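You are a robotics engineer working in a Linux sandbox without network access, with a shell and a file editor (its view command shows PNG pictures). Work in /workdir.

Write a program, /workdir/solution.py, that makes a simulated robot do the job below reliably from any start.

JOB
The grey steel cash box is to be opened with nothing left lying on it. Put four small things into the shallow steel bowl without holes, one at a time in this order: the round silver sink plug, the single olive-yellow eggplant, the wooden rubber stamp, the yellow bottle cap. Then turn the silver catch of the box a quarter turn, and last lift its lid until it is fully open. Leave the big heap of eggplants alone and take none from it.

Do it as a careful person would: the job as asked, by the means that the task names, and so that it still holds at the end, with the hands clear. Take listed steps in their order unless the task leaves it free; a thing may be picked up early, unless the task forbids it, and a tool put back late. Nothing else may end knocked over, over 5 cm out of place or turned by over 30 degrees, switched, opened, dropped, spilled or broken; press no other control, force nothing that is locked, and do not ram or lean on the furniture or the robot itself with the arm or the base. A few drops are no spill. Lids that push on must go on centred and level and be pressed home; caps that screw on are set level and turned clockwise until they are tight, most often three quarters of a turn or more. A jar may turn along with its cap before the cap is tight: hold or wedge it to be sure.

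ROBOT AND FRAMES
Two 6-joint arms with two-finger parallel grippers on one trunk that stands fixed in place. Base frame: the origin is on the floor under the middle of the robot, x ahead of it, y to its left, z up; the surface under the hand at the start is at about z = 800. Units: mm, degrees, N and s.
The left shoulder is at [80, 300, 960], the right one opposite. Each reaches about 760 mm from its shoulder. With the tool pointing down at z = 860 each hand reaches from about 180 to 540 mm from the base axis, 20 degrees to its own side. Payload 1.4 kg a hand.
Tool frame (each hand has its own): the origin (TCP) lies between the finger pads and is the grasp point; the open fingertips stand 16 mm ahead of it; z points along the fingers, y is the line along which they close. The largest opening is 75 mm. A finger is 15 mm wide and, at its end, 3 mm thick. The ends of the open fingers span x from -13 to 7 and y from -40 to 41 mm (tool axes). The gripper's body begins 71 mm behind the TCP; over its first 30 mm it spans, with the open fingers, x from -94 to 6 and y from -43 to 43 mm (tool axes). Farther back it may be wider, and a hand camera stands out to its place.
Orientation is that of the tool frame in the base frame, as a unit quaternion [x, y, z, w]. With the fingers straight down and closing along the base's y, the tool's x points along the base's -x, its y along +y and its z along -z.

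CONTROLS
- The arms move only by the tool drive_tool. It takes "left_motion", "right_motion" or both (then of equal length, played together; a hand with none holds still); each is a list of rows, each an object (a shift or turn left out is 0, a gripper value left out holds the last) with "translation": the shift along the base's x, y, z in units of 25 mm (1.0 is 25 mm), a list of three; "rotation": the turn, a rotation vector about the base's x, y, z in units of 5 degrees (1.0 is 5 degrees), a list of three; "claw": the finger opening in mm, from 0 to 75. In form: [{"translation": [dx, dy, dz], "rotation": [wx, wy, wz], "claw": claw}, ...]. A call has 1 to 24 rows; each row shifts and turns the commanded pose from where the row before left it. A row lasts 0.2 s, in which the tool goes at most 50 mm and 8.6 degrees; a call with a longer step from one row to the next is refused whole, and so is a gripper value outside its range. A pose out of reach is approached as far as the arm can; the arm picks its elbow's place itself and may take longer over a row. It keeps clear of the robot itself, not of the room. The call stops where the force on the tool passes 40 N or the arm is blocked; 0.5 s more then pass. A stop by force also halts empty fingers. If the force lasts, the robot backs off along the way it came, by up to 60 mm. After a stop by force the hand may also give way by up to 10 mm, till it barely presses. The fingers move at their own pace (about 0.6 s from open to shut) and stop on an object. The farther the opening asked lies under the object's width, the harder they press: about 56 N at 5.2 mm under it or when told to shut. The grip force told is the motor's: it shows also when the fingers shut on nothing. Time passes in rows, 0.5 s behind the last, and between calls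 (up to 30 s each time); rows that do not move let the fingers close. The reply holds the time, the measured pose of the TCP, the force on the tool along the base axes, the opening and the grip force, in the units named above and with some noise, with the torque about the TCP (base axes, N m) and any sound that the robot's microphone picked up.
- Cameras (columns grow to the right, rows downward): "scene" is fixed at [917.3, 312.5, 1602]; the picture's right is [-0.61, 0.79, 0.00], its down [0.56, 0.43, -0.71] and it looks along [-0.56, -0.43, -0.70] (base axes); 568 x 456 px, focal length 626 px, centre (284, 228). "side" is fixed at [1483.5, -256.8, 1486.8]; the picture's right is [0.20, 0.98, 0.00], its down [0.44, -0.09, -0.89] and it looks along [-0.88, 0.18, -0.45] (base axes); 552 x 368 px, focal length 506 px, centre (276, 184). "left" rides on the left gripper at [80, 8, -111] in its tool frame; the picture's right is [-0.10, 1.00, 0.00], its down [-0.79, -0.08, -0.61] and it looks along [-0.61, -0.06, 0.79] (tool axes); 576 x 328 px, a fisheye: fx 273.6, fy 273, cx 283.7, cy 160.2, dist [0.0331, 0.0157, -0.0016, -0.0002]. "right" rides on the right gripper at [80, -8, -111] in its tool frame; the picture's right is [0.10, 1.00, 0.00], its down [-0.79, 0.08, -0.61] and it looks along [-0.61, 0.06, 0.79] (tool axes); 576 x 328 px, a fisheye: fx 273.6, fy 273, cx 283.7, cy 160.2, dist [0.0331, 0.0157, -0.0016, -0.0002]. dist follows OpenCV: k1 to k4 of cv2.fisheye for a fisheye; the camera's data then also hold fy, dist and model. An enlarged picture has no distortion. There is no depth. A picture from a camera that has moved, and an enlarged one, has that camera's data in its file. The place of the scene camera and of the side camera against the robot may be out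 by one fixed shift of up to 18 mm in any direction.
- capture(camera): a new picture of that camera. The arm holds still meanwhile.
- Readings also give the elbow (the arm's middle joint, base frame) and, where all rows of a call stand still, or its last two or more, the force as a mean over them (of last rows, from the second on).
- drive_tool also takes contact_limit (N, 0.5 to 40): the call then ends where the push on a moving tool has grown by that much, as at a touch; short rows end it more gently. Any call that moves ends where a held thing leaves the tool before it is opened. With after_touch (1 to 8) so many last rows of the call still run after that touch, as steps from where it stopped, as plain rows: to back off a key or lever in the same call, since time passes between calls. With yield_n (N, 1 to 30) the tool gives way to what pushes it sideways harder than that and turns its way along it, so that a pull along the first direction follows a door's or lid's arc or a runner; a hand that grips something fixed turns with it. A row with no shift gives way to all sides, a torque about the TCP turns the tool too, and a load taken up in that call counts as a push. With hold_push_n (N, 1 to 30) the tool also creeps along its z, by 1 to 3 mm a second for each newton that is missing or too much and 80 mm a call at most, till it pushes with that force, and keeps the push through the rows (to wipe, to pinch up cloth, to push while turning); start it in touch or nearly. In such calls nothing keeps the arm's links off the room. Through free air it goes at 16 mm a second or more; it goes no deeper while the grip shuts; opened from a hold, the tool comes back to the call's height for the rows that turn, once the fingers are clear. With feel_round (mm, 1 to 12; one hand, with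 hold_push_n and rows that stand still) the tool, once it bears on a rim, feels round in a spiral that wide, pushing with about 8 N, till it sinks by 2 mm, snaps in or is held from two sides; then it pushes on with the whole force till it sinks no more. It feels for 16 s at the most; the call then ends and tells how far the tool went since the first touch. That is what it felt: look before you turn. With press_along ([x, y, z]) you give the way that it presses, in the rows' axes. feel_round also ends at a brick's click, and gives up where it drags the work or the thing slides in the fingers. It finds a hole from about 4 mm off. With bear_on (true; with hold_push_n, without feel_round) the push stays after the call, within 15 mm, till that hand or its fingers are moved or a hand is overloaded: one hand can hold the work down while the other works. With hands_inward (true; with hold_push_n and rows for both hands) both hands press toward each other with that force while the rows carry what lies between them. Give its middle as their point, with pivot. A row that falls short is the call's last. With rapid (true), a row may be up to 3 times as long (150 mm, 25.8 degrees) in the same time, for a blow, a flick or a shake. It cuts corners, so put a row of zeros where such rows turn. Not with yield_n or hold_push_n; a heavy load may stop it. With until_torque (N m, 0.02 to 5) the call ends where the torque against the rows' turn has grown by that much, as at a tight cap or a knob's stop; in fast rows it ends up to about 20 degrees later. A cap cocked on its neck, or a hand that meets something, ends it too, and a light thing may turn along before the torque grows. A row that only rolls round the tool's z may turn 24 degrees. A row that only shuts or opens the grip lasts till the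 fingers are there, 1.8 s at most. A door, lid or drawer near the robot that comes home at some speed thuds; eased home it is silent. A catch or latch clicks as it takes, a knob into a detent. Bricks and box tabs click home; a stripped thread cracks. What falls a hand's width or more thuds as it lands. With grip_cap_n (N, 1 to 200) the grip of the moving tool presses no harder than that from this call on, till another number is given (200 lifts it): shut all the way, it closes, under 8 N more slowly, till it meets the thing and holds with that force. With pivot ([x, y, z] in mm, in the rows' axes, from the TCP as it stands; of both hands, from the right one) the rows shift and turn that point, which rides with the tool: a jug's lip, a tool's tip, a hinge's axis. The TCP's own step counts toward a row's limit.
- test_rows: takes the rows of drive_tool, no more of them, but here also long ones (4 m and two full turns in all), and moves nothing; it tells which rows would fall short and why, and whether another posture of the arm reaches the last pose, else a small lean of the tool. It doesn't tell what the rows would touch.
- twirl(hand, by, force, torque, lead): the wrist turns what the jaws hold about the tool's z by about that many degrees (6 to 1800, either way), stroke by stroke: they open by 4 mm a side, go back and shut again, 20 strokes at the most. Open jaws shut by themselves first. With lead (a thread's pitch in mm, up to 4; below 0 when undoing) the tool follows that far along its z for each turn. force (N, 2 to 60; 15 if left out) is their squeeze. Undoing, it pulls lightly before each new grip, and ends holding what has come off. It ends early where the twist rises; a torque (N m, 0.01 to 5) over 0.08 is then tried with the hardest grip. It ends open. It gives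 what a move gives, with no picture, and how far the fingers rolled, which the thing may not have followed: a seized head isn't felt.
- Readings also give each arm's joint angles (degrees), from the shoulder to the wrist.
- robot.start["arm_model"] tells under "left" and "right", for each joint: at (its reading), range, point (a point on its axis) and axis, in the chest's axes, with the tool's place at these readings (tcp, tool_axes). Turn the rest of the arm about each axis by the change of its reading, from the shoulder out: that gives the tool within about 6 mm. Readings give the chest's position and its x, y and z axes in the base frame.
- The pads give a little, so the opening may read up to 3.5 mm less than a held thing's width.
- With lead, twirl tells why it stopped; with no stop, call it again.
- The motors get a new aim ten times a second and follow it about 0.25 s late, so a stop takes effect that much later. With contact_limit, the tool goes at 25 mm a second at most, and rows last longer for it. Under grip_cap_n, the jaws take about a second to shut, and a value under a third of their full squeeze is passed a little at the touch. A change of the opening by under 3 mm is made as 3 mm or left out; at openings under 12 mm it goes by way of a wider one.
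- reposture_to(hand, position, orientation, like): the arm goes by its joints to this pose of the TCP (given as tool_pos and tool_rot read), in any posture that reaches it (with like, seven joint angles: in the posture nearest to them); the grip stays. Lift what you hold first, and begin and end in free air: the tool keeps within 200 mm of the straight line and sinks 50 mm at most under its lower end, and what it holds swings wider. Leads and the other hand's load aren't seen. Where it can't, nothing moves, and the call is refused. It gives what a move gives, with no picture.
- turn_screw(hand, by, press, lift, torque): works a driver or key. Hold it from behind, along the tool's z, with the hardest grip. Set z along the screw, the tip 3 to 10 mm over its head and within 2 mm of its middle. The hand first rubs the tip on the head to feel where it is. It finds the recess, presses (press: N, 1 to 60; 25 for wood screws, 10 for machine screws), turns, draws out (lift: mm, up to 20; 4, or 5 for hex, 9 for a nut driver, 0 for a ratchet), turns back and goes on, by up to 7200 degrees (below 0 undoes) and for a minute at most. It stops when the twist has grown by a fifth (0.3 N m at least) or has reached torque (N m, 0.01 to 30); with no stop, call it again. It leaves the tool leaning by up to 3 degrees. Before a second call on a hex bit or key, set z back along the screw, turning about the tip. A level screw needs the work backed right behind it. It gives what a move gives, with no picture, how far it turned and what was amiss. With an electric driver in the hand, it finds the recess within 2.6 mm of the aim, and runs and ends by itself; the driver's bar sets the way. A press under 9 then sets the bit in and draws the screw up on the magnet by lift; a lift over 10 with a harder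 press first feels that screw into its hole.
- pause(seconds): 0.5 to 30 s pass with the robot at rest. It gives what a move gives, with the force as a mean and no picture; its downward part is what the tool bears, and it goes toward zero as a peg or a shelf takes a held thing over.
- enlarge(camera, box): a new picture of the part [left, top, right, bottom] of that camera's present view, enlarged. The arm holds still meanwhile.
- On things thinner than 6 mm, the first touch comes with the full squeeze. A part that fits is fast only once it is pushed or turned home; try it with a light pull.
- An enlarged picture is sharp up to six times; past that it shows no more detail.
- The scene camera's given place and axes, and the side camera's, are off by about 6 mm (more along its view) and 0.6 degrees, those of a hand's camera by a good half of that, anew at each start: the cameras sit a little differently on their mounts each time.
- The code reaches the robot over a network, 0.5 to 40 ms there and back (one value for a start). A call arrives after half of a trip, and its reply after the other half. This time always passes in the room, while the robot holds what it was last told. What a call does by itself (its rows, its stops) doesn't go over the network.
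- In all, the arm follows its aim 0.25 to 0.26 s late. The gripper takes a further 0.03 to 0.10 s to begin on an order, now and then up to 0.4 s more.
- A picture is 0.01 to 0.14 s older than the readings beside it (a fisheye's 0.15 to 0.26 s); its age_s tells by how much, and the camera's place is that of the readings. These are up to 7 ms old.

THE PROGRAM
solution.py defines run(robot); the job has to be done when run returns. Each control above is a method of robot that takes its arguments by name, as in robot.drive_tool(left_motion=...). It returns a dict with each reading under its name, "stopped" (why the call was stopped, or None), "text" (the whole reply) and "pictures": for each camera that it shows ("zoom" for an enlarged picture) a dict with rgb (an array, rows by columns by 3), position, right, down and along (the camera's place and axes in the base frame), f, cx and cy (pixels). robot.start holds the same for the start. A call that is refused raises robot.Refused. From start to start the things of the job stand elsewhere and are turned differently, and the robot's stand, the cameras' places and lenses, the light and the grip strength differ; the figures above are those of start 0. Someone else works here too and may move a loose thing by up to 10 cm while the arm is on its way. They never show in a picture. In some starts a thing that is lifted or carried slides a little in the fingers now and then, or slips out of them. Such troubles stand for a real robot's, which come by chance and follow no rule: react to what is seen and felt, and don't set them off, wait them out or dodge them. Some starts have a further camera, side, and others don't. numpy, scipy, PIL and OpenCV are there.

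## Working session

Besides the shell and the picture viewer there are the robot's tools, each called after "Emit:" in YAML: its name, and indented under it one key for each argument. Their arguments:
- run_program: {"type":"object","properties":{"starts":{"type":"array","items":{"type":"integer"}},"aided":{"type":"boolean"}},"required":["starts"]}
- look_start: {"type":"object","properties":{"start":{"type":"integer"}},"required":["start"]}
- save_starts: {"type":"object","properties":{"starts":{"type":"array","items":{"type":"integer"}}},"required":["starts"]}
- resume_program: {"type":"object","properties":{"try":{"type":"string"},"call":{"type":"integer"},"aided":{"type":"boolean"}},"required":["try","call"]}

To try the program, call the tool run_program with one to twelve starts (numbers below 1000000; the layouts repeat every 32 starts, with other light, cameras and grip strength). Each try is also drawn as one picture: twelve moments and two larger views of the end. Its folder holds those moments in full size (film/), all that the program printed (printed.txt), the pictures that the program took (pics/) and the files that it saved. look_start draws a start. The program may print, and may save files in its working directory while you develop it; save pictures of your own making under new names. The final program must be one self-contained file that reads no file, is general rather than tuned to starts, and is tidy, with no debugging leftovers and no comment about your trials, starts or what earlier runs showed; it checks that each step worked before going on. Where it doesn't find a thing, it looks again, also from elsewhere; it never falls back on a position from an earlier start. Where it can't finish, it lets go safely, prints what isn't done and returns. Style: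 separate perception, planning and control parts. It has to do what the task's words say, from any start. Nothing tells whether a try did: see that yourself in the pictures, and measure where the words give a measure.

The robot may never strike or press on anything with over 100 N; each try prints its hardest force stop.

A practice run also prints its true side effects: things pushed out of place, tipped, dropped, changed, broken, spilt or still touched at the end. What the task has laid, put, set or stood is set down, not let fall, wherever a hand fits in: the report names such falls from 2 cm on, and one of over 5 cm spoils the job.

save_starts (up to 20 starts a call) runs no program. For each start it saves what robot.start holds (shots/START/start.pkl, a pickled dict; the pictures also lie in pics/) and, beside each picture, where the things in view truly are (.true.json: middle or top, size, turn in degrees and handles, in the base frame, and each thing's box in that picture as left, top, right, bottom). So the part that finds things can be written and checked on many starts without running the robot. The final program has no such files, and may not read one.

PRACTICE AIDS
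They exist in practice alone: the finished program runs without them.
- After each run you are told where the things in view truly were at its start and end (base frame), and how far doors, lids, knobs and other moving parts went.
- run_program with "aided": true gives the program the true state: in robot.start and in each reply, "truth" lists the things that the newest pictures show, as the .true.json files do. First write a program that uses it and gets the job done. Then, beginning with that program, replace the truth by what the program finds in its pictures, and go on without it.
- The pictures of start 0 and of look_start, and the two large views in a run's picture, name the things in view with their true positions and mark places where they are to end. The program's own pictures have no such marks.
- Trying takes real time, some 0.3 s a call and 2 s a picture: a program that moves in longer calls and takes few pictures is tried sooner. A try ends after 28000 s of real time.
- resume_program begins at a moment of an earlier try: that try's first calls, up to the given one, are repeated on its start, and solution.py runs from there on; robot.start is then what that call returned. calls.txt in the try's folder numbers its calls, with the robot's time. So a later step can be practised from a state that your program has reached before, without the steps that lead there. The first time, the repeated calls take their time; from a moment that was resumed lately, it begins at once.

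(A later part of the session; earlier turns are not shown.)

Emit:
run_program:
  starts: [3099,4000,4001,4002,4003,4004,4005,4006]
  aided: true

```text
start 3099: the program ran to its end; ended at 444 s after 230 calls; force stops 0; side effects: eggplant was dropped, not set down; eggplant was let fall 18 cm into its place; picture: runs/029_start3099/film.png
truly, at the start (base frame, mm): plug middle [397.0, -18.0, 880.0], turned -90.0 degrees; scale bowl middle [526.0, -223.0, 822.0], turned 10.0 degrees; eggplant middle [387.0, 96.0, 894.0], turned -121.0 degrees; rubber stamp middle [455.0, 52.0, 906.0], turned -120.0 degrees; lid middle [342.0, 46.0, 873.0], turned -90.0 degrees; cash box catch middle [407.0, -68.0, 873.0], turned to 0.0 degrees (shut 0.0, open 90.0); cash box lid middle [389.0, 28.0, 865.0], turned to -0.0 degrees (shut 0.0, open 100.0); cash box middle [387.0, 24.0, 834.0], turned -120.0 degrees; weathered board middle [748.0, -477.0, 808.0], turned -95.0 degrees; clear bag middle [808.0, 189.0, 854.0], its own corners [[663.0, 210.0, 856.0], [692.0, 102.0, 857.0], [951.0, 168.0, 854.0], [922.0, 273.0, 838.0]], 99% lying open; clear bag middle [810.0, 150.0, 860.0], its own corners [[705.0, 242.0, 854.0], [668.0, 144.0, 858.0], [919.0, 61.0, 864.0], [948.0, 167.0, 861.0]], 95% lying open; cardboard box middle [816.0, 153.0, 868.0], turned -90.0 degrees
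truly, at the end (base frame, mm): plug middle [520.0, -201.0, 817.0], turned -109.0 degrees; scale bowl middle [533.0, -224.0, 822.0], turned 10.0 degrees; eggplant middle [561.0, -215.0, 816.0], turned -73.0 degrees; rubber stamp middle [550.0, -265.0, 843.0], turned -156.0 degrees; lid middle [490.0, -245.0, 810.0], turned -47.0 degrees; cash box catch middle [397.0, -71.0, 873.0], turned to 90.0 degrees (shut 0.0, open 90.0); cash box lid middle [437.0, 109.0, 940.0], turned to 100.0 degrees (shut 0.0, open 100.0); dotted cloth middle [531.0, -752.0, 837.0], its own corners [[396.0, -622.0, 801.0], [411.0, -867.0, 801.0], [658.0, -887.0, 801.0], [658.0, -610.0, 801.0]], 55% lying open
truly, parts that move: cash box catch turns from 0 (shut) to 90 (open) degrees: 0 at the start, 0 to 90 on the way, 90 at the end; cash box lid turns from 0 (shut) to 100 (open) degrees: -0 at the start, -0 to 100 on the way, 100 at the end
Trouble: the right arm stopped short: injected slip.
Trouble: the right arm stopped short: injected slip.
The job is done.

start 4000: the program ran to its end; ended at 474 s after 245 calls; force stops 0; side effects: sink drain plug was dropped, not set down; plug was let fall 6 cm into its place; picture: runs/029_start4000/film.png
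truly, at the start (base frame, mm): plug middle [447.0, 32.0, 880.0], turned -90.0 degrees; scale bowl middle [503.0, -208.0, 822.0], turned -152.0 degrees; eggplant middle [437.0, 146.0, 894.0], turned -121.0 degrees; rubber stamp middle [505.0, 102.0, 906.0], turned -120.0 degrees; lid middle [392.0, 96.0, 873.0], turned -90.0 degrees; cash box catch middle [457.0, -18.0, 873.0], turned to 0.0 degrees (shut 0.0, open 90.0); cash box lid middle [439.0, 78.0, 865.0], turned to -0.0 degrees (shut 0.0, open 100.0); cash box middle [437.0, 74.0, 834.0], turned -120.0 degrees; weathered board middle [798.0, -427.0, 808.0], turned -95.0 degrees; dotted cloth middle [581.0, -702.0, 837.0], its own corners [[446.0, -572.0, 801.0], [461.0, -817.0, 801.0], [708.0, -837.0, 801.0], [708.0, -560.0, 801.0]], 55% lying open
truly, at the end (base frame, mm): plug middle [491.0, -179.0, 817.0], turned -82.0 degrees; scale bowl middle [502.0, -205.0, 822.0], turned -151.0 degrees; eggplant middle [563.0, -219.0, 822.0], turned -152.0 degrees; rubber stamp middle [511.0, -236.0, 843.0], turned -149.0 degrees; lid middle [457.0, -230.0, 812.0], turned -126.0 degrees; cash box catch middle [447.0, -20.0, 873.0], turned to 90.0 degrees (shut 0.0, open 90.0); cash box lid middle [486.0, 159.0, 940.0], turned to 100.0 degrees (shut 0.0, open 100.0); dotted cloth middle [581.0, -702.0, 837.0], its own corners [[446.0, -572.0, 801.0], [461.0, -817.0, 801.0], [708.0, -837.0, 801.0], [708.0, -560.0, 801.0]], 55% lying open
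truly, parts that move: cash box catch turns from 0 (shut) to 90 (open) degrees: 0 at the start, 0 to 90 on the way, 90 at the end; cash box lid turns from 0 (shut) to 100 (open) degrees: -0 at the start, -0 to 100 on the way, 100 at the end
Trouble: the right arm stopped short: injected slip.
Trouble: the right arm stopped short: injected slip.
The job is done.

start 4001: the program ran to its end; ended at 204 s after 117 calls; force stops 0; side effects: none; picture: runs/029_start4001/film.png
truly, at the start (base frame, mm): plug middle [461.0, -22.0, 880.0], turned -1.0 degrees; scale bowl middle [575.0, -255.0, 822.0], turned -145.0 degrees; eggplant middle [487.0, 96.0, 894.0], turned -121.0 degrees; rubber stamp middle [555.0, 52.0, 906.0], turned -120.0 degrees; lid middle [442.0, 46.0, 873.0], turned -90.0 degrees; cash box catch middle [507.0, -68.0, 873.0], turned to 0.0 degrees (shut 0.0, open 90.0); cash box lid middle [489.0, 28.0, 865.0], turned to -0.0 degrees (shut 0.0, open 100.0); cash box middle [487.0, 24.0, 834.0], turned -120.0 degrees
truly, at the end (base frame, mm): plug middle [461.0, -22.0, 880.0], turned -1.0 degrees; scale bowl middle [575.0, -255.0, 822.0], turned -145.0 degrees; eggplant middle [487.0, 96.0, 894.0], turned -121.0 degrees; rubber stamp middle [555.0, 52.0, 906.0], turned -120.0 degrees; lid middle [442.0, 46.0, 873.0], turned -90.0 degrees; cash box catch middle [507.0, -68.0, 873.0], turned to 0.0 degrees (shut 0.0, open 90.0); cash box lid middle [489.0, 28.0, 865.0], turned to -0.0 degrees (shut 0.0, open 100.0)
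truly, parts that move: cash box catch turns from 0 (shut) to 90 (open) degrees: 0 at the start, 0 to 0 on the way, 0 at the end; cash box lid turns from 0 (shut) to 100 (open) degrees: -0 at the start, -0 to -0 on the way, -0 at the end
Trouble: the plug is not seen where it was.
Trouble: the cap is not seen where it was.
Trouble: the fingers closed to 0 mm, which is not on the plug.
Trouble: the fingers closed to 0 mm, which is not on the plug.
Trouble: the fingers closed to 1 mm, which is not on the plug.
Trouble: the fingers closed to 0 mm, which is not on the plug.
Trouble: the fingers closed to 0 mm, which is not on the plug.
Not done: put the plug in the bowl; put the eggplant in the bowl; put the stamp in the bowl; put the cap in the bowl; turn the catch; open the lid.

start 4002: the program ran to its end; ended at 627 s after 295 calls; force stops 0; side effects: eggplant was dropped, not set down; stamp was dropped, not set down; eggplant was let fall 15 cm into its place; rubber stamp was let fall 6 cm into its place; picture: runs/029_start4002/film.png
truly, at the start (base frame, mm): plug middle [497.0, 32.0, 880.0], turned -90.0 degrees; scale bowl middle [565.0, -188.0, 822.0], turned 8.0 degrees; eggplant middle [487.0, 146.0, 894.0], turned -121.0 degrees; rubber stamp middle [555.0, 102.0, 906.0], turned -120.0 degrees; lid middle [442.0, 96.0, 873.0], turned -90.0 degrees; cash box catch middle [507.0, -18.0, 873.0], turned to 0.0 degrees (shut 0.0, open 90.0); cash box lid middle [489.0, 78.0, 865.0], turned to -0.0 degrees (shut 0.0, open 100.0); cash box middle [487.0, 74.0, 834.0], turned -120.0 degrees
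truly, at the end (base frame, mm): plug middle [556.0, -166.0, 817.0], turned -101.0 degrees; scale bowl middle [565.0, -189.0, 822.0], turned 7.0 degrees; eggplant middle [612.0, -190.0, 817.0], turned 123.0 degrees; rubber stamp middle [616.0, -147.0, 846.0], turned -169.0 degrees; lid middle [532.0, -221.0, 810.0], turned -104.0 degrees; cash box catch middle [497.0, -21.0, 873.0], turned to 90.0 degrees (shut 0.0, open 90.0); cash box lid middle [536.0, 159.0, 940.0], turned to 100.0 degrees (shut 0.0, open 100.0); dotted cloth middle [631.0, -702.0, 837.0], its own corners [[496.0, -572.0, 801.0], [511.0, -817.0, 801.0], [758.0, -837.0, 801.0], [758.0, -560.0, 801.0]], 55% lying open
truly, parts that move: cash box catch turns from 0 (shut) to 90 (open) degrees: 0 at the start, 0 to 90 on the way, 90 at the end; cash box lid turns from 0 (shut) to 100 (open) degrees: -0 at the start, -0 to 100 on the way, 100 at the end
Trouble: the right arm stopped short: injected slip.
Trouble: the right arm stopped short: injected slip.
Trouble: no hand has a way to take the stamp.
Trouble: no hand has a way to take the stamp.
Trouble: no hand has a way to take the stamp.
Trouble: no hand has a way to take the stamp.
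Not done: set down the stamp that fell into the bowl.

start 4003: the program ran to its end; ended at 1065 s after 412 calls; force stops 0; side effects: none; picture: runs/029_start4003/film.png
truly, at the start (base frame, mm): plug middle [497.0, -18.0, 880.0], turned -90.0 degrees; scale bowl middle [520.0, -232.0, 822.0], turned -89.0 degrees; eggplant middle [487.0, 96.0, 894.0], turned -121.0 degrees; rubber stamp middle [555.0, 52.0, 906.0], turned -120.0 degrees; lid middle [442.0, 46.0, 873.0], turned -90.0 degrees; cash box catch middle [507.0, -68.0, 873.0], turned to 0.0 degrees (shut 0.0, open 90.0); cash box lid middle [489.0, 28.0, 865.0], turned to -0.0 degrees (shut 0.0, open 100.0); cash box middle [487.0, 24.0, 834.0], turned -120.0 degrees
truly, at the end (base frame, mm): plug middle [510.0, -211.0, 817.0], turned -98.0 degrees; scale bowl middle [522.0, -233.0, 822.0], turned -87.0 degrees; eggplant middle [579.0, -237.0, 822.0], turned -136.0 degrees; rubber stamp middle [527.0, -262.0, 821.0], turned -57.0 degrees; lid middle [469.0, -212.0, 818.0], turned -98.0 degrees; cash box catch middle [498.0, -70.0, 873.0], turned to 90.0 degrees (shut 0.0, open 90.0); cash box lid middle [537.0, 110.0, 940.0], turned to 100.0 degrees (shut 0.0, open 100.0)
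truly, parts that move: cash box catch turns from 0 (shut) to 90 (open) degrees: 0 at the start, 0 to 90 on the way, 90 at the end; cash box lid turns from 0 (shut) to 100 (open) degrees: -0 at the start, -0 to 100 on the way, 100 at the end; top right drawer unit drawer slides from 0 (shut) to 393 (open) mm: 0 at the start, 0 to 0 on the way, 0 at the end
Trouble: the right arm stopped short: injected slip.
Trouble: the right arm stopped short: injected slip.
Trouble: the stamp is not seen where it was.
Trouble: the cap is not seen where it was.
The job is done.

start 4004: the program ran to its end; ended at 520 s after 273 calls; force stops 0; side effects: eggplant broken; sink drain plug was dropped, not set down; plug was let fall 6 cm into its place; eggplant was let fall 4 cm into its place; picture: runs/029_start4004/film.png
truly, at the start (base frame, mm): plug middle [447.0, 32.0, 880.0], turned -90.0 degrees; scale bowl middle [542.0, -191.0, 822.0], turned 11.0 degrees; eggplant middle [437.0, 146.0, 894.0], turned -121.0 degrees; rubber stamp middle [505.0, 102.0, 906.0], turned -120.0 degrees; lid middle [392.0, 96.0, 873.0], turned -90.0 degrees; cash box catch middle [457.0, -18.0, 873.0], turned to 0.0 degrees (shut 0.0, open 90.0); cash box lid middle [439.0, 78.0, 865.0], turned to -0.0 degrees (shut 0.0, open 100.0); cash box middle [437.0, 74.0, 834.0], turned -120.0 degrees; weathered board middle [798.0, -427.0, 808.0], turned -95.0 degrees; dotted cloth middle [581.0, -702.0, 837.0], its own corners [[446.0, -572.0, 801.0], [461.0, -817.0, 801.0], [708.0, -837.0, 801.0], [708.0, -560.0, 801.0]], 55% lying open
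truly, at the end (base frame, mm): plug middle [539.0, -157.0, 817.0], turned 33.0 degrees; scale bowl middle [547.0, -182.0, 822.0], turned 7.0 degrees; eggplant middle [574.0, -159.0, 816.0], turned -60.0 degrees; rubber stamp middle [564.0, -211.0, 843.0], turned -148.0 degrees; lid middle [503.0, -211.0, 813.0], turned -122.0 degrees; cash box catch middle [447.0, -21.0, 873.0], turned to 90.0 degrees (shut 0.0, open 90.0); cash box lid middle [486.0, 159.0, 940.0], turned to 100.0 degrees (shut 0.0, open 100.0); dotted cloth middle [581.0, -702.0, 837.0], its own corners [[446.0, -572.0, 801.0], [461.0, -817.0, 801.0], [708.0, -837.0, 801.0], [708.0, -560.0, 801.0]], 55% lying open
truly, parts that move: cash box catch turns from 0 (shut) to 90 (open) degrees: 0 at the start, 0 to 90 on the way, 90 at the end; cash box lid turns from 0 (shut) to 100 (open) degrees: -0 at the start, -0 to 100 on the way, 100 at the end
Trouble: the right arm stopped short: injected slip.
Trouble: the plug is not seen where it was.
Trouble: the fingers closed to 0 mm, which is not on the plug.
Trouble: the right arm stopped short: injected slip.
The job is done.

start 4005: the program ran to its end; ended at 449 s after 232 calls; force stops 0; side effects: sink drain plug was dropped, not set down; plug was let fall 8 cm into its place; picture: runs/029_start4005/film.png
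truly, at the start (base frame, mm): plug middle [497.0, 32.0, 880.0], turned -90.0 degrees; scale bowl middle [589.0, -222.0, 822.0], turned -175.0 degrees; eggplant middle [487.0, 146.0, 894.0], turned -121.0 degrees; rubber stamp middle [555.0, 102.0, 906.0], turned -120.0 degrees; lid middle [442.0, 96.0, 873.0], turned -90.0 degrees; cash box catch middle [507.0, -18.0, 873.0], turned to 0.0 degrees (shut 0.0, open 90.0); cash box lid middle [489.0, 78.0, 865.0], turned to -0.0 degrees (shut 0.0, open 100.0); cash box middle [487.0, 74.0, 834.0], turned -120.0 degrees
truly, at the end (base frame, mm): plug middle [577.0, -201.0, 817.0], turned -138.0 degrees; scale bowl middle [588.0, -223.0, 822.0], turned -174.0 degrees; eggplant middle [616.0, -207.0, 816.0], turned -87.0 degrees; rubber stamp middle [600.0, -254.0, 843.0], turned -150.0 degrees; lid middle [540.0, -248.0, 813.0], turned -127.0 degrees; cash box catch middle [497.0, -21.0, 873.0], turned to 90.0 degrees (shut 0.0, open 90.0); cash box lid middle [537.0, 158.0, 940.0], turned to 100.0 degrees (shut 0.0, open 100.0); dotted cloth middle [631.0, -702.0, 837.0], its own corners [[496.0, -572.0, 801.0], [511.0, -817.0, 801.0], [758.0, -837.0, 801.0], [758.0, -560.0, 801.0]], 55% lying open
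truly, parts that move: cash box catch turns from 0 (shut) to 90 (open) degrees: 0 at the start, 0 to 90 on the way, 90 at the end; cash box lid turns from 0 (shut) to 100 (open) degrees: -0 at the start, -0 to 100 on the way, 100 at the end
Trouble: the right arm stopped short: injected slip.
Trouble: the right arm stopped short: injected slip.
Trouble: the right arm stopped short: out of reach.
The job is done.

start 4006: the program ran to its end; ended at 779 s after 346 calls; force stops 0; side effects: rubber stamp was let fall 2 cm into its place; picture: runs/029_start4006/film.png
truly, at the start (base frame, mm): plug middle [497.0, 32.0, 880.0], turned -90.0 degrees; scale bowl middle [621.0, -222.0, 822.0], turned 15.0 degrees; eggplant middle [487.0, 146.0, 894.0], turned -121.0 degrees; rubber stamp middle [555.0, 102.0, 906.0], turned -120.0 degrees; lid middle [442.0, 96.0, 873.0], turned -90.0 degrees; cash box catch middle [507.0, -18.0, 873.0], turned to 0.0 degrees (shut 0.0, open 90.0); cash box lid middle [489.0, 78.0, 865.0], turned to -0.0 degrees (shut 0.0, open 100.0); cash box middle [487.0, 74.0, 834.0], turned -120.0 degrees
truly, at the end (base frame, mm): plug middle [583.0, -198.0, 817.0], turned -105.0 degrees; scale bowl middle [602.0, -223.0, 822.0], turned 20.0 degrees; eggplant middle [637.0, -266.0, 818.0], turned 161.0 degrees; rubber stamp middle [596.0, -246.0, 821.0], turned -53.0 degrees; lid middle [566.0, -222.0, 827.0], turned -100.0 degrees; cash box catch middle [497.0, -21.0, 873.0], turned to 90.0 degrees (shut 0.0, open 90.0); cash box lid middle [536.0, 159.0, 940.0], turned to 100.0 degrees (shut 0.0, open 100.0); dotted cloth middle [631.0, -702.0, 837.0], its own corners [[496.0, -572.0, 801.0], [511.0,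 -817.0, 801.0], [758.0, -837.0, 801.0], [758.0, -560.0, 801.0]], 55% lying open
truly, parts that move: cash box catch turns from 0 (shut) to 90 (open) degrees: 0 at the start, 0 to 90 on the way, 90 at the end; cash box lid turns from 0 (shut) to 100 (open) degrees: -0 at the start, -0 to 100 on the way, 100 at the end
Trouble: the right arm stopped short: injected slip.
Trouble: the stamp is not seen where it was.
Trouble: the right arm stopped short: injected slip.
Trouble: the cap is not seen where it was.
The job is done.
```

```bash
cd /workdir; sed -n 1,135p runs/029_start4001/log.txt | cut -c1-175
```

```text
[0 t0] survey
    find_box v0 [480. -50. 800.] 340.00 => [472.4  17.4 810.3] yaw -120.0 up 1.00 s 0.81
    face_box v1 [472.4  17.4 810.3] 0.00 => [473.6  18.5 812.2] yaw -120.0 up 1.00 s 0.69
    find_bowl v2 [480. -50. 800.] 340.00 => [ 558.6 -270.2  801.4] yaw -0.0 up 1.00 s 0.87
    fit_bowl v3 [ 558.6 -270.2  801.4] => [ 559.4 -267.   803.3] yaw -0.0 up 1.00 s 0.73
[10 t11] seek stamp False
    find_thing v6 stamp . [473.6  18.5 800. ] 130 . => [539.   41.5 867. ] yaw 60.6 up 1.00 s 0.79
    <= seek True
[11 t11] seek cap False
    find_thing v7 cap . [473.6  18.5 800. ] 130 . => [426.   35.3 867. ] yaw 0.2 up 1.00 s 0.90
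    <= seek True
[12 t11] seek eggplant False
    find_thing v8 eggplant . [473.6  18.5 800. ] 130 . => [470.5  89.  867. ] yaw 0.6 up 1.00 s 0.77
    <= seek True
[13 t11] seek plug False
    find_thing v9 plug . [473.6  18.5 800. ] 130 . => [444.5 -33.3 867. ] yaw -2.6 up 1.00 s 0.94
    <= seek True
[14 t11] put_in_bowl plug
[14 t11] calibrate right
    sight_box v10 [382.4 -35.9 951.2] sd[23.8 23.7 10.1  3.6  3.7  4.3] => [-10.4  -2.8 -19.9  -2.1   5.6  -3. ] 64/106
    sight_box v11 [410.6 -70.1 951.6] sd[1.8 1.6 1.5 0.6 0.6 0.6] => [1.9 1.2 1.1 0.1 0.  0.4] 63/141
[20 t26] grasp plug [ 559.4 -267.   800. ]
    <= grasp [442.3 -34.8 895.6] lean 10 cost 10
[20 t26] pick right plug [442.3 -34.8 895.6] lean 10 cost 10
[21 t30] check_things right plug
    sight_box v12 [435.6 -39.2 945.8] sd[1.4 1.5 1.4 0.4 0.5 0.4] => [-5.7 -3.9 -3.9  1.7  0.9  0.5] 72/155
    fit_thing v12 cap [426.   35.3 867. ] (4, 4, 1.50) => [423.   41.  866.9] yaw 0.3 up 1.00 s 0.28
    fit_thing v12 plug [444.5 -33.3 867. ] (4, 4, 1.50) => [443.8 -34.9 867.3] yaw -2.1 up 1.00 s 0.31
>>> Trouble: the plug is not seen where it was.
[23 t31] give_back right
    open right 75.0 [429.8 -42.6 942.7] F [-4.7 -4.4 -1.6]
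[25 t34] survey
    fit_box v13 [473.6  18.5 800. ] => [473.6  18.4 800. ] yaw -120.0 up 1.00 s 0.73
    fit_bowl v14 [ 559.4 -267.   800. ] => [ 559.1 -267.7  802.2] yaw -0.0 up 1.00 s 0.73
    fit_thing v13 stamp [539.   41.5 867. ] => [539.2  41.7 867. ] yaw 60.5 up 1.00 s 0.76
    fit_thing v13 cap [426.   35.3 867. ] => [426.   35.4 867. ] yaw -0.1 up 1.00 s 0.90
    fit_thing v13 eggplant [470.5  89.  867. ] => [470.4  89.1 867. ] yaw 0.0 up 1.00 s 0.72
    fit_thing v13 plug [444.5 -33.3 867. ] => [444.6 -33.2 867. ] yaw -3.9 up 1.00 s 0.94
[28 t39] put_in_bowl plug
[28 t39] calibrate right
[28 t39] grasp plug [ 559.1 -267.7  800. ]
    <= grasp [442.4 -34.8 895.6] lean 10 cost 10
[28 t39] pick right plug [442.4 -34.8 895.6] lean 10 cost 10
[30 t46] check_things right plug
    sight_box v15 [441.9 -30.7 944.9] sd[1.2 1.3 1.2 0.4 0.4 0.4] => [-1.3 -1.7 -1.   0.9 -0.3 -0. ] 62/145
    fit_thing v15 cap [426.   35.4 867. ] (4, 4, 1.50) => [423.6  41.1 866.9] yaw -0.0 up 1.00 s 0.18
>>> Trouble: the cap is not seen where it was.
[32 t48] give_back right
    open right 75.0 [441.9 -30.7 944.9] F [1.5 0.8 2.4]
[34 t51] survey
    fit_box v16 [473.6  18.4 800. ] => [473.6  18.4 800. ] yaw -120.0 up 1.00 s 0.73
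    fit_bowl v17 [ 559.1 -267.7  800. ] => [ 559.1 -267.5  802.6] yaw -0.0 up 1.00 s 0.74
    fit_thing v16 stamp [539.2  41.7 867. ] => [539.1  41.6 867. ] yaw 60.5 up 1.00 s 0.75
    fit_thing v16 cap [426.   35.4 867. ] => [426.   35.4 867. ] yaw -0.3 up 1.00 s 0.91
    fit_thing v16 eggplant [470.4  89.1 867. ] => [470.5  89.  867. ] yaw 0.0 up 1.00 s 0.72
    fit_thing v16 plug [444.6 -33.2 867. ] => [444.6 -33.2 867. ] yaw -4.2 up 1.00 s 0.94
[38 t57] put_in_bowl plug
[38 t57] calibrate right
[38 t57] grasp plug [ 559.1 -267.5  800. ]
    <= grasp [442.4 -34.8 895.6] lean 10 cost 10
[38 t57] pick right plug [442.4 -34.8 895.6] lean 10 cost 10
[40 t64] check_things right plug
    sight_box v18 [442.3 -34.8 948.4] sd[1.2 1.3 1.2 0.4 0.4 0.4] => [-0.5 -0.8 -1.9  0.9  0.  -0.1] 63/149
    fit_thing v18 cap [426.   35.4 867. ] (4, 4, 1.50) => [422.7  40.9 867. ] yaw -0.6 up 1.00 s 0.17
    fit_thing v18 plug [444.6 -33.2 867. ] (4, 4, 1.50) => [438.9 -38.9 866.7] yaw -6.3 up 1.00 s 0.30
    <= check_things [0. 0. 0.]
    open right 45.0 [442.4 -34.9 948.4] F [-2.3 -2.   0.2]
    settle right [442.4 -34.8 895.6] err [ 0.3 -0.2  0.2] F [-0.3 -0.6  1. ]
    grip right 0.0 5.9 [442.8 -35.3 895.8]
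>>> Trouble: the fingers closed to 0 mm, which is not on the plug.
[46 t74] give_back right
    open right 16.1 [442.7 -35.1 895.7] F [-2.9 -0.6  0.2]
[48 t77] survey
    fit_box v19 [473.6  18.4 800. ] => [473.6  18.4 800. ] yaw -120.0 up 1.00 s 0.73
    fit_bowl v20 [ 559.1 -267.5  800. ] => [ 559.1 -267.6  802.3] yaw -0.0 up 1.00 s 0.74
    fit_thing v19 stamp [539.1  41.6 867. ] => [539.2  41.7 867. ] yaw 60.5 up 1.00 s 0.76
    fit_thing v19 cap [426.   35.4 867. ] => [426.   35.4 867. ] yaw -0.4 up 1.00 s 0.91
    fit_thing v19 eggplant [470.5  89.  867. ] => [470.4  89.1 867. ] yaw -0.4 up 1.00 s 0.71
    fit_thing v19 plug [444.6 -33.2 867. ] => [444.6 -33.2 867. ] yaw -4.2 up 1.00 s 0.94
[52 t83] put_in_bowl plug
[52 t83] calibrate right
    open right 74.7 [ 253.4 -495.8  963.6] F [ 4.3 -2.8  1.2]
[53 t84] grasp plug [ 559.1 -267.6  800. ]
    <= grasp [442.4 -34.8 895.6] lean 10 cost 10
[53 t84] pick right plug [442.4 -34.8 895.6] lean 10 cost 10
[55 t91] check_things right plug
    sight_box v21 [441.3 -33.1 945.5] sd[1.2 1.3 1.2 0.4 0.4 0.4] => [-1.5 -0.9 -1.5  0.8 -0.3 -0.2] 62/149
    fit_thing v21 cap [426.   35.4 867. ] (4, 4, 1.50) => [423.   41.1 867. ] yaw -0.7 up 1.00 s 0.18
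    fit_thing v21 plug [444.6 -33.2 867. ] (4, 4, 1.50) => [438.8 -32.7 866.8] yaw -3.2 up 1.00 s 0.29
    <= check_things [0. 0. 0.]
    open right 46.9 [442.5 -32.6 943.3] F [2.8 2.2 3.1]
    settle right [442.4 -34.8 895.6] err [-0.1 -0.2 -0.3] F [2.9 1.8 0.3]
    grip right 0.0 0.1 [441.2 -35.7 892.9]
>>> Trouble: the fingers closed to 0 mm, which is not on the plug.
[61 t102] give_back right
    open right 16.1 [441.7 -35.3 892.9] F [-1.  -0.1 -0.4]
[63 t105] survey
    fit_box v22 [473.6  18.4 800. ] => [473.6  18.4 800. ] yaw -120.0 up 1.00 s 0.73
    fit_bowl v23 [ 559.1 -267.6  800. ] => [ 559.1 -267.6  802.4] yaw -0.0 up 1.00 s 0.73
    fit_thing v22 stamp [539.2  41.7 867. ] => [539.1  41.6 867. ] yaw 60.5 up 1.00 s 0.74
    fit_thing v22 cap [426.   35.4 867. ] => [426.   35.4 867. ] yaw -0.6 up 1.00 s 0.91
    fit_thing v22 eggplant [470.4  89.1 867. ] => [470.5  89.  867. ] yaw -0.3 up 1.00 s 0.71
    fit_thing v22 plug [444.6 -33.2 867. ] => [444.6 -33.2 867. ] yaw -4.2 up 1.00 s 0.94
[67 t111] put_in_bowl plug
[67 t111] calibrate right
    open right 75.0 [ 253.5 -494.4  963. ] F [ 3.2 -2.5  0.6]
[68 t112] grasp plug [ 559.1 -267.6  800. ]
    <= grasp [442.4 -34.8 895.6] lean 10 cost 10
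[68 t112] pick right plug [442.4 -34.8 895.6] lean 10 cost 10
[70 t119] check_things right plug
    sight_box v24 [441.6 -33.6 946.9] sd[1.2 1.3 1.2 0.4 0.4 0.4] => [-0.9 -1.  -1.4  0.8 -0.  -0.1] 63/148
    fit_thing v24 cap [426.   35.4 867. ] (4, 4, 1.50) => [422.9  41.  867. ] yaw -0.8 up 1.00 s 0.18
    fit_thing v24 plug [444.6 -33.2 867. ] (4, 4, 1.50) => [438.5 -38.7 866.4] yaw -5.9 up 1.00 s 0.31
    <= check_things [0. 0. 0.]
    open right 44.2 [441.9 -34.7 942.2] F [-9.4 -5.7 -4.5]
    settle right [442.4 -34.8 895.6] err [-0.2 -1.1 -0.1] F [1.3 1.3 1.3]
    grip right 0.8 0.0 [442.4 -36.8 891.3]
>>> Trouble: the fingers closed to 1 mm, which is not on the plug.
[76 t130] give_back right
    open right 16.6 [442.2 -37.1 891.3] F [-2.9 -1.5 -1.2]
[78 t133] survey
    fit_box v25 [473.6  18.4 800. ] => [473.6  18.4 800. ] yaw -120.0 up 1.00 s 0.74
    fit_bowl v26 [ 559.1 -267.6  800. ] => [ 559.1 -267.5  802.6] yaw -0.0 up 1.00 s 0.73
    fit_thing v25 stamp [539.1  41.6 867. ] => [539.1  41.6 867. ] yaw 60.5 up 1.00 s 0.75
    fit_thing v25 cap [426.   35.4 867. ] => [426.   35.4 867. ] yaw -0.7 up 1.00 s 0.91
    fit_thing v25 eggplant [470.5  89.  867. ] => [470.5  89.  867. ] yaw -0.1 up 1.00 s 0.72
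    fit_thing v25 plug [444.6 -33.2 867. ] => [444.6 -33.2 867. ] yaw -4.2 up 1.00 s 0.94
[82 t139] put_in_bowl plug
[82 t139] calibrate right
    open right 75.0 [ 254.3 -492.9  963.1] F [ 3.4 -2.7  2.1]
[83 t141] grasp plug [ 559.1 -267.5  800. ]
    <= grasp [442.4 -34.8 895.6] lean 10 cost 10
[83 t141] pick right plug [442.4 -34.8 895.6] lean 10 cost 10
[85 t148] check_things right plug
    sight_box v27 [443.3 -32.4 946.9] sd[1.3 1.3 1.2 0.4 0.4 0.4] => [-1.1 -1.  -1.9  0.9 -0.1 -0. ] 62/147
```

View /workdir/runs/029_start4001/film.png

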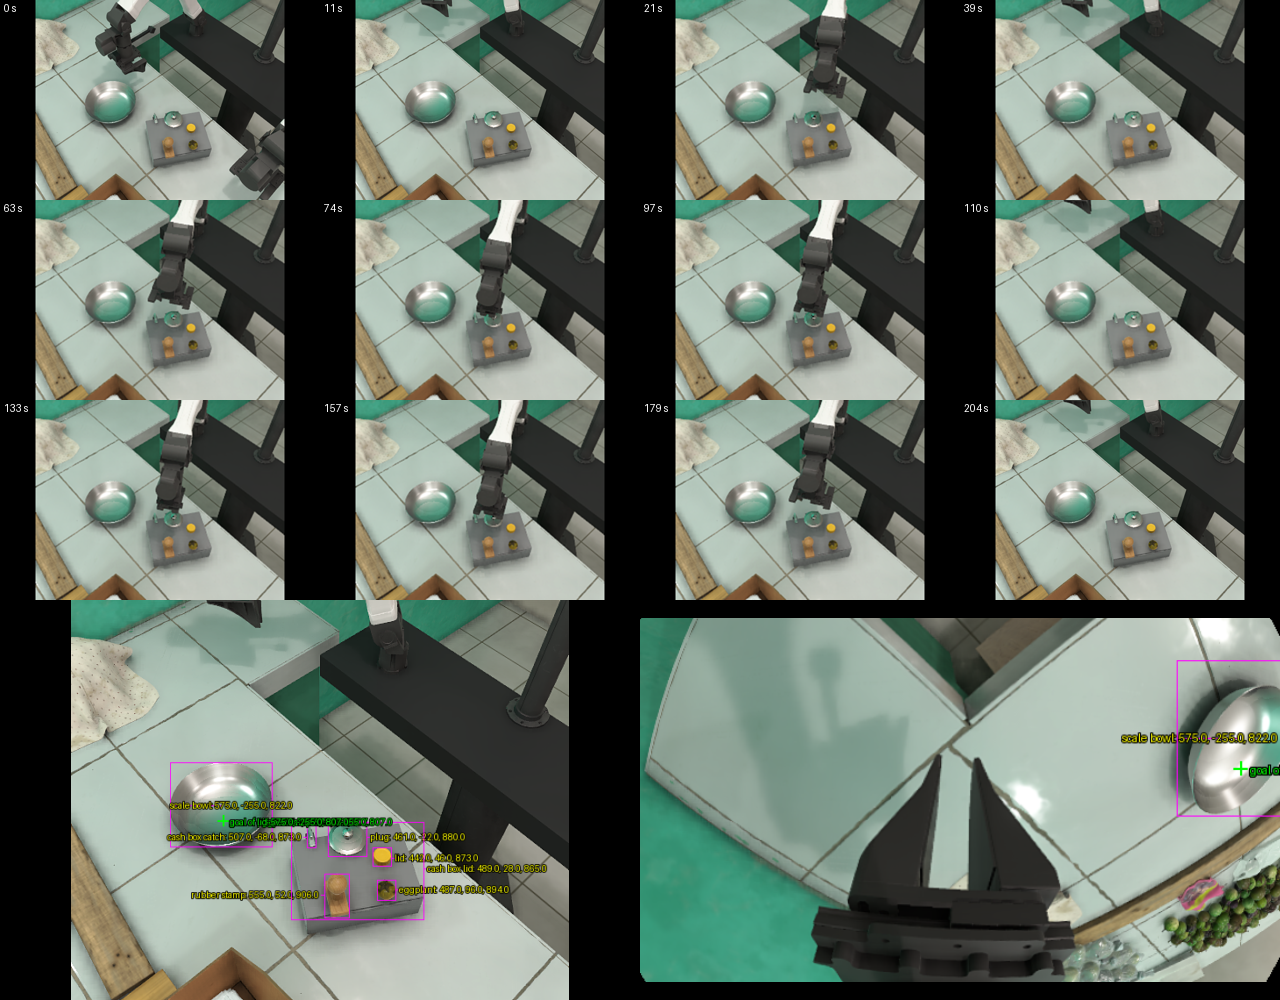

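```bash
cd /workdir; cat dev/parts/30_vision.py
```

```text
# ======================================================================================
# Perception, part 1: pictures, and fitting outlines to their edges.
# ======================================================================================

class View:
    """A picture, its camera's pose (x right, y down, z along) and a mask of what may be used."""

    def __init__(self, picture):
        self.rgb = picture["rgb"]
        self.smooth = cv2.GaussianBlur(self.rgb.astype(np.float32), (0, 0), 0.7)
        axes = np.array([picture["right"], picture["down"], picture["along"]]).T
        self.camera = pose(picture["position"], Rotation.from_matrix(axes).as_matrix())
        self.focal = np.array([picture["f"], picture.get("fy", picture["f"])])
        self.centre = np.array([picture["cx"], picture["cy"]])
        self.dist = picture.get("dist")
        self.size = np.array(self.rgb.shape[1::-1])
        self.free = np.ones(self.rgb.shape[:2], bool)
        self.white = np.percentile(self.smooth[::4, ::4], 80, axis=(0, 1))

    @property
    def eye(self):
        return self.camera[:3, 3]

    def pixels(self, local):
        if self.dist is None:
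            return self.centre + self.focal * local[..., :2] / np.maximum(local[..., 2:], 1.0)
        radius = np.linalg.norm(local[..., :2], axis=-1, keepdims=True) + 1e-9
        angle = np.arctan2(radius, local[..., 2:])
        bulge = np.polyval(np.r_[self.dist[::-1], 1], np.minimum(angle, 1.6) ** 2)
        return self.centre + self.focal * local[..., :2] / radius * angle * bulge

    def project(self, points, camera=None):
        return self.pixels(carry(inverse(self.camera if camera is None else camera), points))

    def scale(self, point):
        """Pixels for each mm at a point."""
        return self.focal[0] / np.linalg.norm(point - self.eye)

    def shows(self, pixels):
        inside = ((pixels > 3) & (pixels < self.size - 4)).all(-1)
        index = np.clip(pixels, 0, self.size - 1).astype(int)
        return inside & self.free[index[..., 1], index[..., 0]]

    def silhouette(self, parts, grow=0):
        mask = np.zeros(self.free.shape, np.uint8)
        for part in parts:
            if self.dist is not None and len(part) < 12:
                part = ((part[:, None] + part[None]) / 2).reshape(-1, 3)
            hull = cv2.convexHull((np.clip(self.project(part), -4000, 4000) * 16).astype(np.int32))
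            cv2.fillConvexPoly(mask, hull, 1, shift=4)
        if grow:
            mask = cv2.dilate(mask, cv2.getStructuringElement(cv2.MORPH_ELLIPSE, (2 * grow + 1,) * 2))
        return mask > 0

    def without(self, parts, grow=2):
        """The same view, with what these convex parts hide left out."""
        view = copy.copy(self)
        view.free = self.free & ~self.silhouette(parts, grow)
        return view

    def levelled(self, centre, half, step):
        """The view as if the camera looked straight down, `half` pixels of `step` mm round a point."""
        marks = np.arange(-half, half + 1) * step
        pixels = self.project(centre + np.dstack([*np.meshgrid(marks, -marks), np.zeros((len(marks),) * 2)]))
        x, y, height = (self.eye - centre) / step
        view = View({"rgb": sample(self.smooth, pixels), "position": self.eye, "right": (1, 0, 0),
                     "down": (0, -1, 0), "along": -UP, "f": height, "cx": half + x, "cy": half - y})
        view.free, view.white = self.shows(pixels), self.white
        return view

    def likeness(self, colour):
        """For each pixel, from 0 to 1, how well it has a colour."""
        red, green, blue = np.moveaxis(np.log((self.smooth + 8) / (self.white + 8)), 2, 0)
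        tints, (low, high) = np.dstack([red - green, green - blue, (red + green) / 2]), np.array(colour).T
        beyond = np.maximum(low - tints, tints - high).clip(0) / [0.04, 0.06, 0.12]
        return np.exp(-0.5 * (beyond ** 2).sum(2)).astype(np.float32)


def sample(image, pixels):
    """The image at an array (rows by columns by 2) of pixel positions."""
    pixels = pixels.astype(np.float32)
    return cv2.remap(image, pixels[..., 0], pixels[..., 1], cv2.INTER_LINEAR, borderMode=cv2.BORDER_REPLICATE)


@dataclass
class Outline:
    """Points on edges, with each edge's direction and the way to its brighter side (or zeros)."""
    points: np.ndarray
    along: np.ndarray
    bright: np.ndarray

    @staticmethod
    def of_lines(lines, step):
        """From lines given as (start, end, way to the brighter side)."""
        starts, ends, bright = np.array(lines, float).transpose(1, 0, 2)
        counts = np.maximum(np.round(np.linalg.norm(ends - starts, axis=1) / step), 1).astype(int)
        line = np.repeat(np.arange(len(counts)), counts)
        shares = np.concatenate([(np.arange(count) + 0.5) / count for count in counts])
        return Outline(starts[line] + shares[:, None] * (ends - starts)[line], unit(ends - starts)[line], bright[line])

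    def moved(self, frame):
        return Outline(carry(frame, self.points), self.along @ frame[:3, :3].T, self.bright @ frame[:3, :3].T)

    def seen(self, view, camera=None):
        """Pixel positions, edge normals in the picture and the sign of the step along these."""
        pixels = view.project(self.points, camera)
        along = unit(view.project(self.points + self.along, camera) - pixels)
        normals = np.stack([along[:, 1], -along[:, 0]], 1)
        signs = np.sign(((view.project(self.points + self.bright, camera) - pixels) * normals).sum(1))
        return pixels, normals, signs


def find_edges(view, pixels, normals, signs, reach):
    """The best edge within `reach` of each pixel along its normal, and a trust from 0 to 1."""
    steps = np.arange(-reach - 1, reach + 1.01, 0.5)
    lines = pixels[:, None] + steps[None, :, None] * normals[:, None]
    sideways = (normals[:, ::-1] * [-1.5, 1.5])[:, None]
    profile = sum(sample(view.smooth, lines + k * sideways) for k in (-1, 0, 1)) / 3
    change, steps = profile[:, 2:] - profile[:, :-2], steps[1:-1]
    slope = np.where(change.mean(-1) * signs[:, None] < 0, 0, np.sqrt((change ** 2).mean(-1)))
    peaks = (slope[:, 1:-1] >= slope[:, :-2]) & (slope[:, 1:-1] > slope[:, 2:])
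    merit = np.where(peaks, np.sqrt(slope[:, 1:-1]) * np.exp(-0.5 * (steps[1:-1] / reach) ** 2), 0)
    best, rows = merit.argmax(1) + 1, np.arange(len(pixels))
    before, top, after = (slope[rows, best + k] for k in (-1, 0, 1))
    vertex = 0.5 * (before - after) / np.minimum(before - 2 * top + after, -1e-6)
    offset = steps[best] + 0.5 * np.clip(vertex, -0.5, 0.5)
    return pixels + offset[:, None] * normals, np.where(merit.max(1) > 0, np.clip((top - 1) / 4, 0, 1), 0)


@dataclass
class Fit:
    """Fitted parameters, how many outline points met an edge, of how many, and what they tell."""
    values: np.ndarray
    hits: float = 0.0
    count: int = 0
    information: np.ndarray = None

    @property
    def share(self):
        return self.hits / max(self.count, 1)


def fit_outline(view, outline_from, camera_at, start, doubt, reaches=(10, 5, 3, 2), slack=0.7):
    """Fits parameters, with a prior about zero, till an outline lies on the picture's edges.

    `camera_at(values)` is the camera's pose in the outline's frame, `outline_from(eye)` the
    outline as seen from there.
    """
    values, prior = np.array(start, float), np.linalg.inv(doubt)
    for reach in reaches:
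        camera = camera_at(values)
        outline = outline_from(camera[:3, 3])
        pixels, normals, signs = outline.seen(view, camera)
        used = view.shows(pixels)
        if used.sum() < 8:
            return Fit(values)
        points, normals = outline.points[used], normals[used]
        edges, trust = find_edges(view, pixels[used], normals, signs[used], reach)

        def gaps(trial):
            return ((view.project(points, camera_at(trial)) - edges) * normals).sum(1)

        gap = gaps(values)
        slopes = np.stack([(gaps(values + step) - gap) / 0.01 for step in 0.01 * np.eye(len(values))], 1)
        for narrowing in range(1, 5):
            weight = trust / (1 + (gap / max(slack, reach / 2 / narrowing)) ** 2) ** 2
            information = slopes.T @ (slopes * weight[:, None])
            step = -np.linalg.solve(information + prior, slopes.T @ (weight * gap) + prior @ values)
            values, gap = values + step, gap + slopes @ step
    return Fit(values, (trust * np.exp(-0.5 * (gap / slack) ** 2)).sum(), len(gap), information)


def edge_field(view, blur):
    """The direction toward the brighter side, at full length on any clear edge."""
    light = cv2.GaussianBlur(np.log(view.smooth.mean(2) + 20), (0, 0), blur)
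    slope = np.dstack([cv2.Sobel(light, -1, 1, 0), cv2.Sobel(light, -1, 0, 1)]) * blur / 8
    slope = slope / (np.linalg.norm(slope, axis=2, keepdims=True) + 0.03) * view.free[..., None]
    slope[[0, -1]] = slope[:, [0, -1]] = 0
    return slope.astype(np.float32)


def edge_support(field_, pixels, normals, signs):
    """For each row of pixel positions, how well the picture's edges bear it out."""
    slope = sample(field_, pixels)
    across = (slope * normals).sum(-1)
    along = np.abs(slope[..., 0] * normals[..., 1] - slope[..., 1] * normals[..., 0])
    return np.maximum(np.where(signs == 0, np.abs(across), across * signs) - 0.7 * along, 0).sum(-1)


def best_apart(scores, places, apart, count):
    """Indices of the highest scores whose places differ by more than `apart`."""
    scores, chosen = np.array(scores, float), []
    while len(chosen) < count and np.isfinite(scores.max()):
        chosen.append(scores.argmax())
        scores[(np.abs(places - places[chosen[-1]]) <= apart).all(1)] = -np.inf
    return chosen


def contour(parts, eye, step=4.0):
    """The outer edge of some convex parts, as seen from `eye`."""
    sight = np.vstack(parts).mean(0) - eye
    across = np.linalg.svd(sight[None])[2][1:].T

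    def flat(points):
        return (points - eye) @ across * (sight @ sight) / ((points - eye) @ sight)[:, None]

    hulls = [ConvexHull(flat(part)) for part in parts]
    outline = Outline.of_lines([(part[a], part[b], np.zeros(3)) for part, hull in zip(parts, hulls)
                                for a, b in hull.simplices], step)
    outer = np.min([(flat(outline.points) @ hull.equations[:, :2].T + hull.equations[:, 2]).max(1)
                    for hull in hulls], 0) > -0.2
    return Outline(outline.points[outer], outline.along[outer], outline.bright[outer])


def finger_outline():
    lines = []
    for side in (-1, 1):
        mirror = np.array([1, side, 1])
        for a, b, bright in (((7, 40.6, 12), (7, 44.3, -9), (0, 1, 0)), ((7, 46.5, -16), (7, 58.1, -44), (0, 1, 0)),
                             ((-16, 38.4, 7.8), (-39.3, 38.4, -28.1), (0, -1, 0))):
            lines.append((a * mirror, b * mirror, bright * mirror))
        lines += [((7, 38.5, 14.7) * mirror, (7, 39.1, 14.7) * mirror, UP)] * 3
    return Outline.of_lines(lines, 4)


def box_outline(eye, step=6.0):
    """The edges of the shut box that show from `eye`, in the box's frame."""
    corners = np.array([(1, -1, 0), (1, 1, 0), (-1, 1, 0), (-1, -1, 0)]) * np.r_[BOX_HALF, 0]
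    top, front, lines = BOX_HEIGHT * UP, BOX_HALF[0], []
    outward = [heading(90 * side) for side in range(4)]
    facing = [unit(eye - (corners[i] + corners[(i + 1) % 4] + top) / 2) @ outward[i] for i in range(4)]
    for i in range(4):
        a, b = corners[i], corners[(i + 1) % 4]
        pieces = [(a, b)] if i else [(a, (front, -TAB_HALF - 2, 0)), ((front, TAB_HALF + 2, 0), b)]
        if not 0 < facing[i] < 0.1:
            lines += [(p + top, q + top, -np.sign(facing[i]) * outward[i]) for p, q in pieces]
        if facing[i] > 0:
            lines.append((a, b, -UP))
        if (facing[i] > 0) != (facing[i - 1] > 0):
            lines.append((a, a + top, outward[i - 1] if facing[i] > 0 else outward[i]))
    tab = [(front, -TAB_HALF, 0), (TAB_END, -TAB_HALF, 0), (TAB_END, TAB_HALF, 0), (front, TAB_HALF, 0)] + top
    lines += [(a, b, np.zeros(3)) for a, b in zip(tab, tab[1:])]
    return Outline.of_lines(lines, step)


def nudged(frame, values):
    """A pose shifted by the first three values and turned about itself by the last three."""
    return pose(frame[:3, 3] + values[:3], turn(values[3:]) @ frame[:3, :3])


def find_mount(view, given):
    """The hand camera's pose in the tool frame, from the wide open fingers in its picture."""
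    outline, doubt = finger_outline(), np.diag(np.array([3, 3, 3, 0.3, 0.3, 0.3]) ** 2)
    fits = [fit_outline(view, lambda eye: outline, lambda values: nudged(given, values),
                        np.r_[given[:3, :3] @ [x, y, 0], 0, 0, 0], doubt)
            for x in (0, -5, 5) for y in (0, -5, 5)]
    best = max(fits, key=lambda fit: fit.hits)
    return nudged(given, best.values), best.share


def sight_box(view, hand, mount, box, doubt):
    """Fits the true pose of the hand to its camera's picture of the shut box."""
    def camera_at(values):
        return inverse(box) @ nudged(hand, values) @ mount

    camera, starts = hand @ mount, [np.zeros(6)]
    outline = box_outline(carry(inverse(box), camera[:3, 3])).moved(box)
    _, normals, signs = outline.seen(view, camera)
    span = np.clip(2.5 * np.sqrt(np.diag(doubt)[3:].max()) + 0.6 * np.sqrt(np.diag(doubt)[:3].max()), 2, 14)
    pans = np.arange(-span, span + 0.1, 0.7)
    swings = np.array(list(itertools.product(pans, pans, np.linspace(-0.6, 0.6, 7) * span)))
    pixels = view.pixels(np.einsum("pi,kij->kpj", carry(inverse(camera), outline.points), turn(swings)))
    support = edge_support(edge_field(view, 2.0), pixels, normals, signs)
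    for i in best_apart(support, swings, 2.4, 5):
        rotvec = camera[:3, :3] @ swings[i]
        starts.append(np.r_[turned_about(hand, camera[:3, 3], rotvec)[:3, 3] - hand[:3, 3], rotvec])
    fits = [fit_outline(view, box_outline, camera_at, start, 4 * doubt) for start in starts]
    return max(fits, key=lambda fit: fit.hits - 0.3 * fit.values @ np.linalg.solve(doubt, fit.values))
```

```bash
cd /workdir; cat dev/lib.py; cat dev/ov.py; grep -n "def sight_box" -B2 -A45 dev/parts/35_finding.py
```

```text
import sys,glob,json,pickle,time,os
sys.path.insert(0,'/workdir/dev')
for _f in sorted(glob.glob('/workdir/dev/parts/[1-8]*.py')): exec(compile(open(_f).read(),_f,'exec'))
from mont import mont
np.set_printoptions(suppress=True,linewidth=200,precision=1)
def pic(path):
    d=json.load(open(path[:-4]+'.json'));d['rgb']=cv2.imread(path)[...,::-1].copy();return d
def truth(s):
    T={}
    for f in glob.glob(f'/workdir/shots/{s%32}/pics/*.true.json'):
        for t in json.load(open(f))['things']:
            if t['name']=='eggplant' and t['centre'][0]>750: continue
            T[t['name']]=t
    return T
def truebox(T):
    t=T['cash box'];return standing([*t['centre'][:2],800],t['yaw'])@pose([-6,0,0])
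def canvas(v,k=1): return cv2.resize(np.ascontiguousarray(v.rgb[...,::-1]),None,fx=k,fy=k,interpolation=cv2.INTER_CUBIC)
def dots(im,uv,k=1,c=(0,0,255),r=1):
    for u in np.reshape(uv,(-1,2)):
        if np.abs(u).max()<1e4: cv2.circle(im,tuple(int(round(a)) for a in (u+.5)*k-.5),r,c,-1)
def scatter(x,y,c=None,title='',w=260,h=220):
    im=np.full((h,w,3),255,np.uint8);x=np.asarray(x);y=np.asarray(y);mx=np.abs(x).max()*1.05;my=np.abs(y).max()*1.05
    cv2.line(im,(w//2,0),(w//2,h),(200,200,200));cv2.line(im,(0,h//2),(w,h//2),(200,200,200));cv2.rectangle(im,(0,0),(w-1,h-1),(0,0,0))
    cc=np.zeros(len(x)) if c is None else (np.asarray(c)-np.min(c))/(np.ptp(c)+1e-9)
    for a,b,k in zip(x,y,cc):cv2.circle(im,(int(w/2+a/mx*w/2),int(h/2-b/my*h/2)),2,(int(255*k),0,int(255-255*k)),-1)
    cv2.putText(im,f'x{mx:.2f} y{my:.2f} '+title,(3,h-6),0,0.4,(0,0,0));return im
NAMES={'plug':'plug','eggplant':'eggplant','stamp':'rubber stamp','cap':'lid'}
def dataview(e):
    v=View(pic(e['file']));v.camera=e['camera']
    if e['cam']=='right':v.free=~v.silhouette([carry(e['hand'],p) for p in finger_parts(e['width'])]+[carry(e['hand'],np.vstack([spaced((7,-60,-57),(7,60,-57),10),spaced((7,-55,-100),(7,55,-100),10)]))],4)
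    return v
def truething(T,n):
    t=T[NAMES[n]];return standing([*t['centre'][:2],t['centre'][2]-t['size'][2]/2+(1 if n=='eggplant' else 0)],t['yaw'])
def runviews(run):
    out=[]
    for e in pickle.load(open(f'/workdir/runs/{run}/views.pkl','rb')):
        c=e['camera'];rgb=cv2.imdecode(e['jpg'],1)[...,::-1].copy()
        d=dict(rgb=rgb,right=c[:3,0],down=c[:3,1],along=c[:3,2],position=c[:3,3],f=e['focal'][0],fy=e['focal'][1],cx=e['centre'][0],cy=e['centre'][1],dist=e['dist'])
        v=View(d);v.free=np.unpackbits(e['free'])[:rgb.shape[0]*rgb.shape[1]].reshape(rgb.shape[:2])>0;v.call=e['call'];v.args=e['args'];out.append(v)
    return out
exec(open('/workdir/dev/lib.py').read())
D=pickle.load(open('v/data.pkl','rb'));ims=[];L=[]
for k in (0,1,2,3):
    e=[e for e in D if e['s']==17 and e['cam']=='right'][k];v=dataview(e);B=truebox(e['T']);im=canvas(v,2)
    dots(im,v.project(box_outline(carry(inverse(B),v.eye)).moved(B).points),2,(0,0,255),2);ims.append(im);L.append(f"{e['file'][-14:]} age {pic(e['file']).get('age_s')} t {e['t']}")
mont(ims,'v/a.png',2,800,456,L)
```

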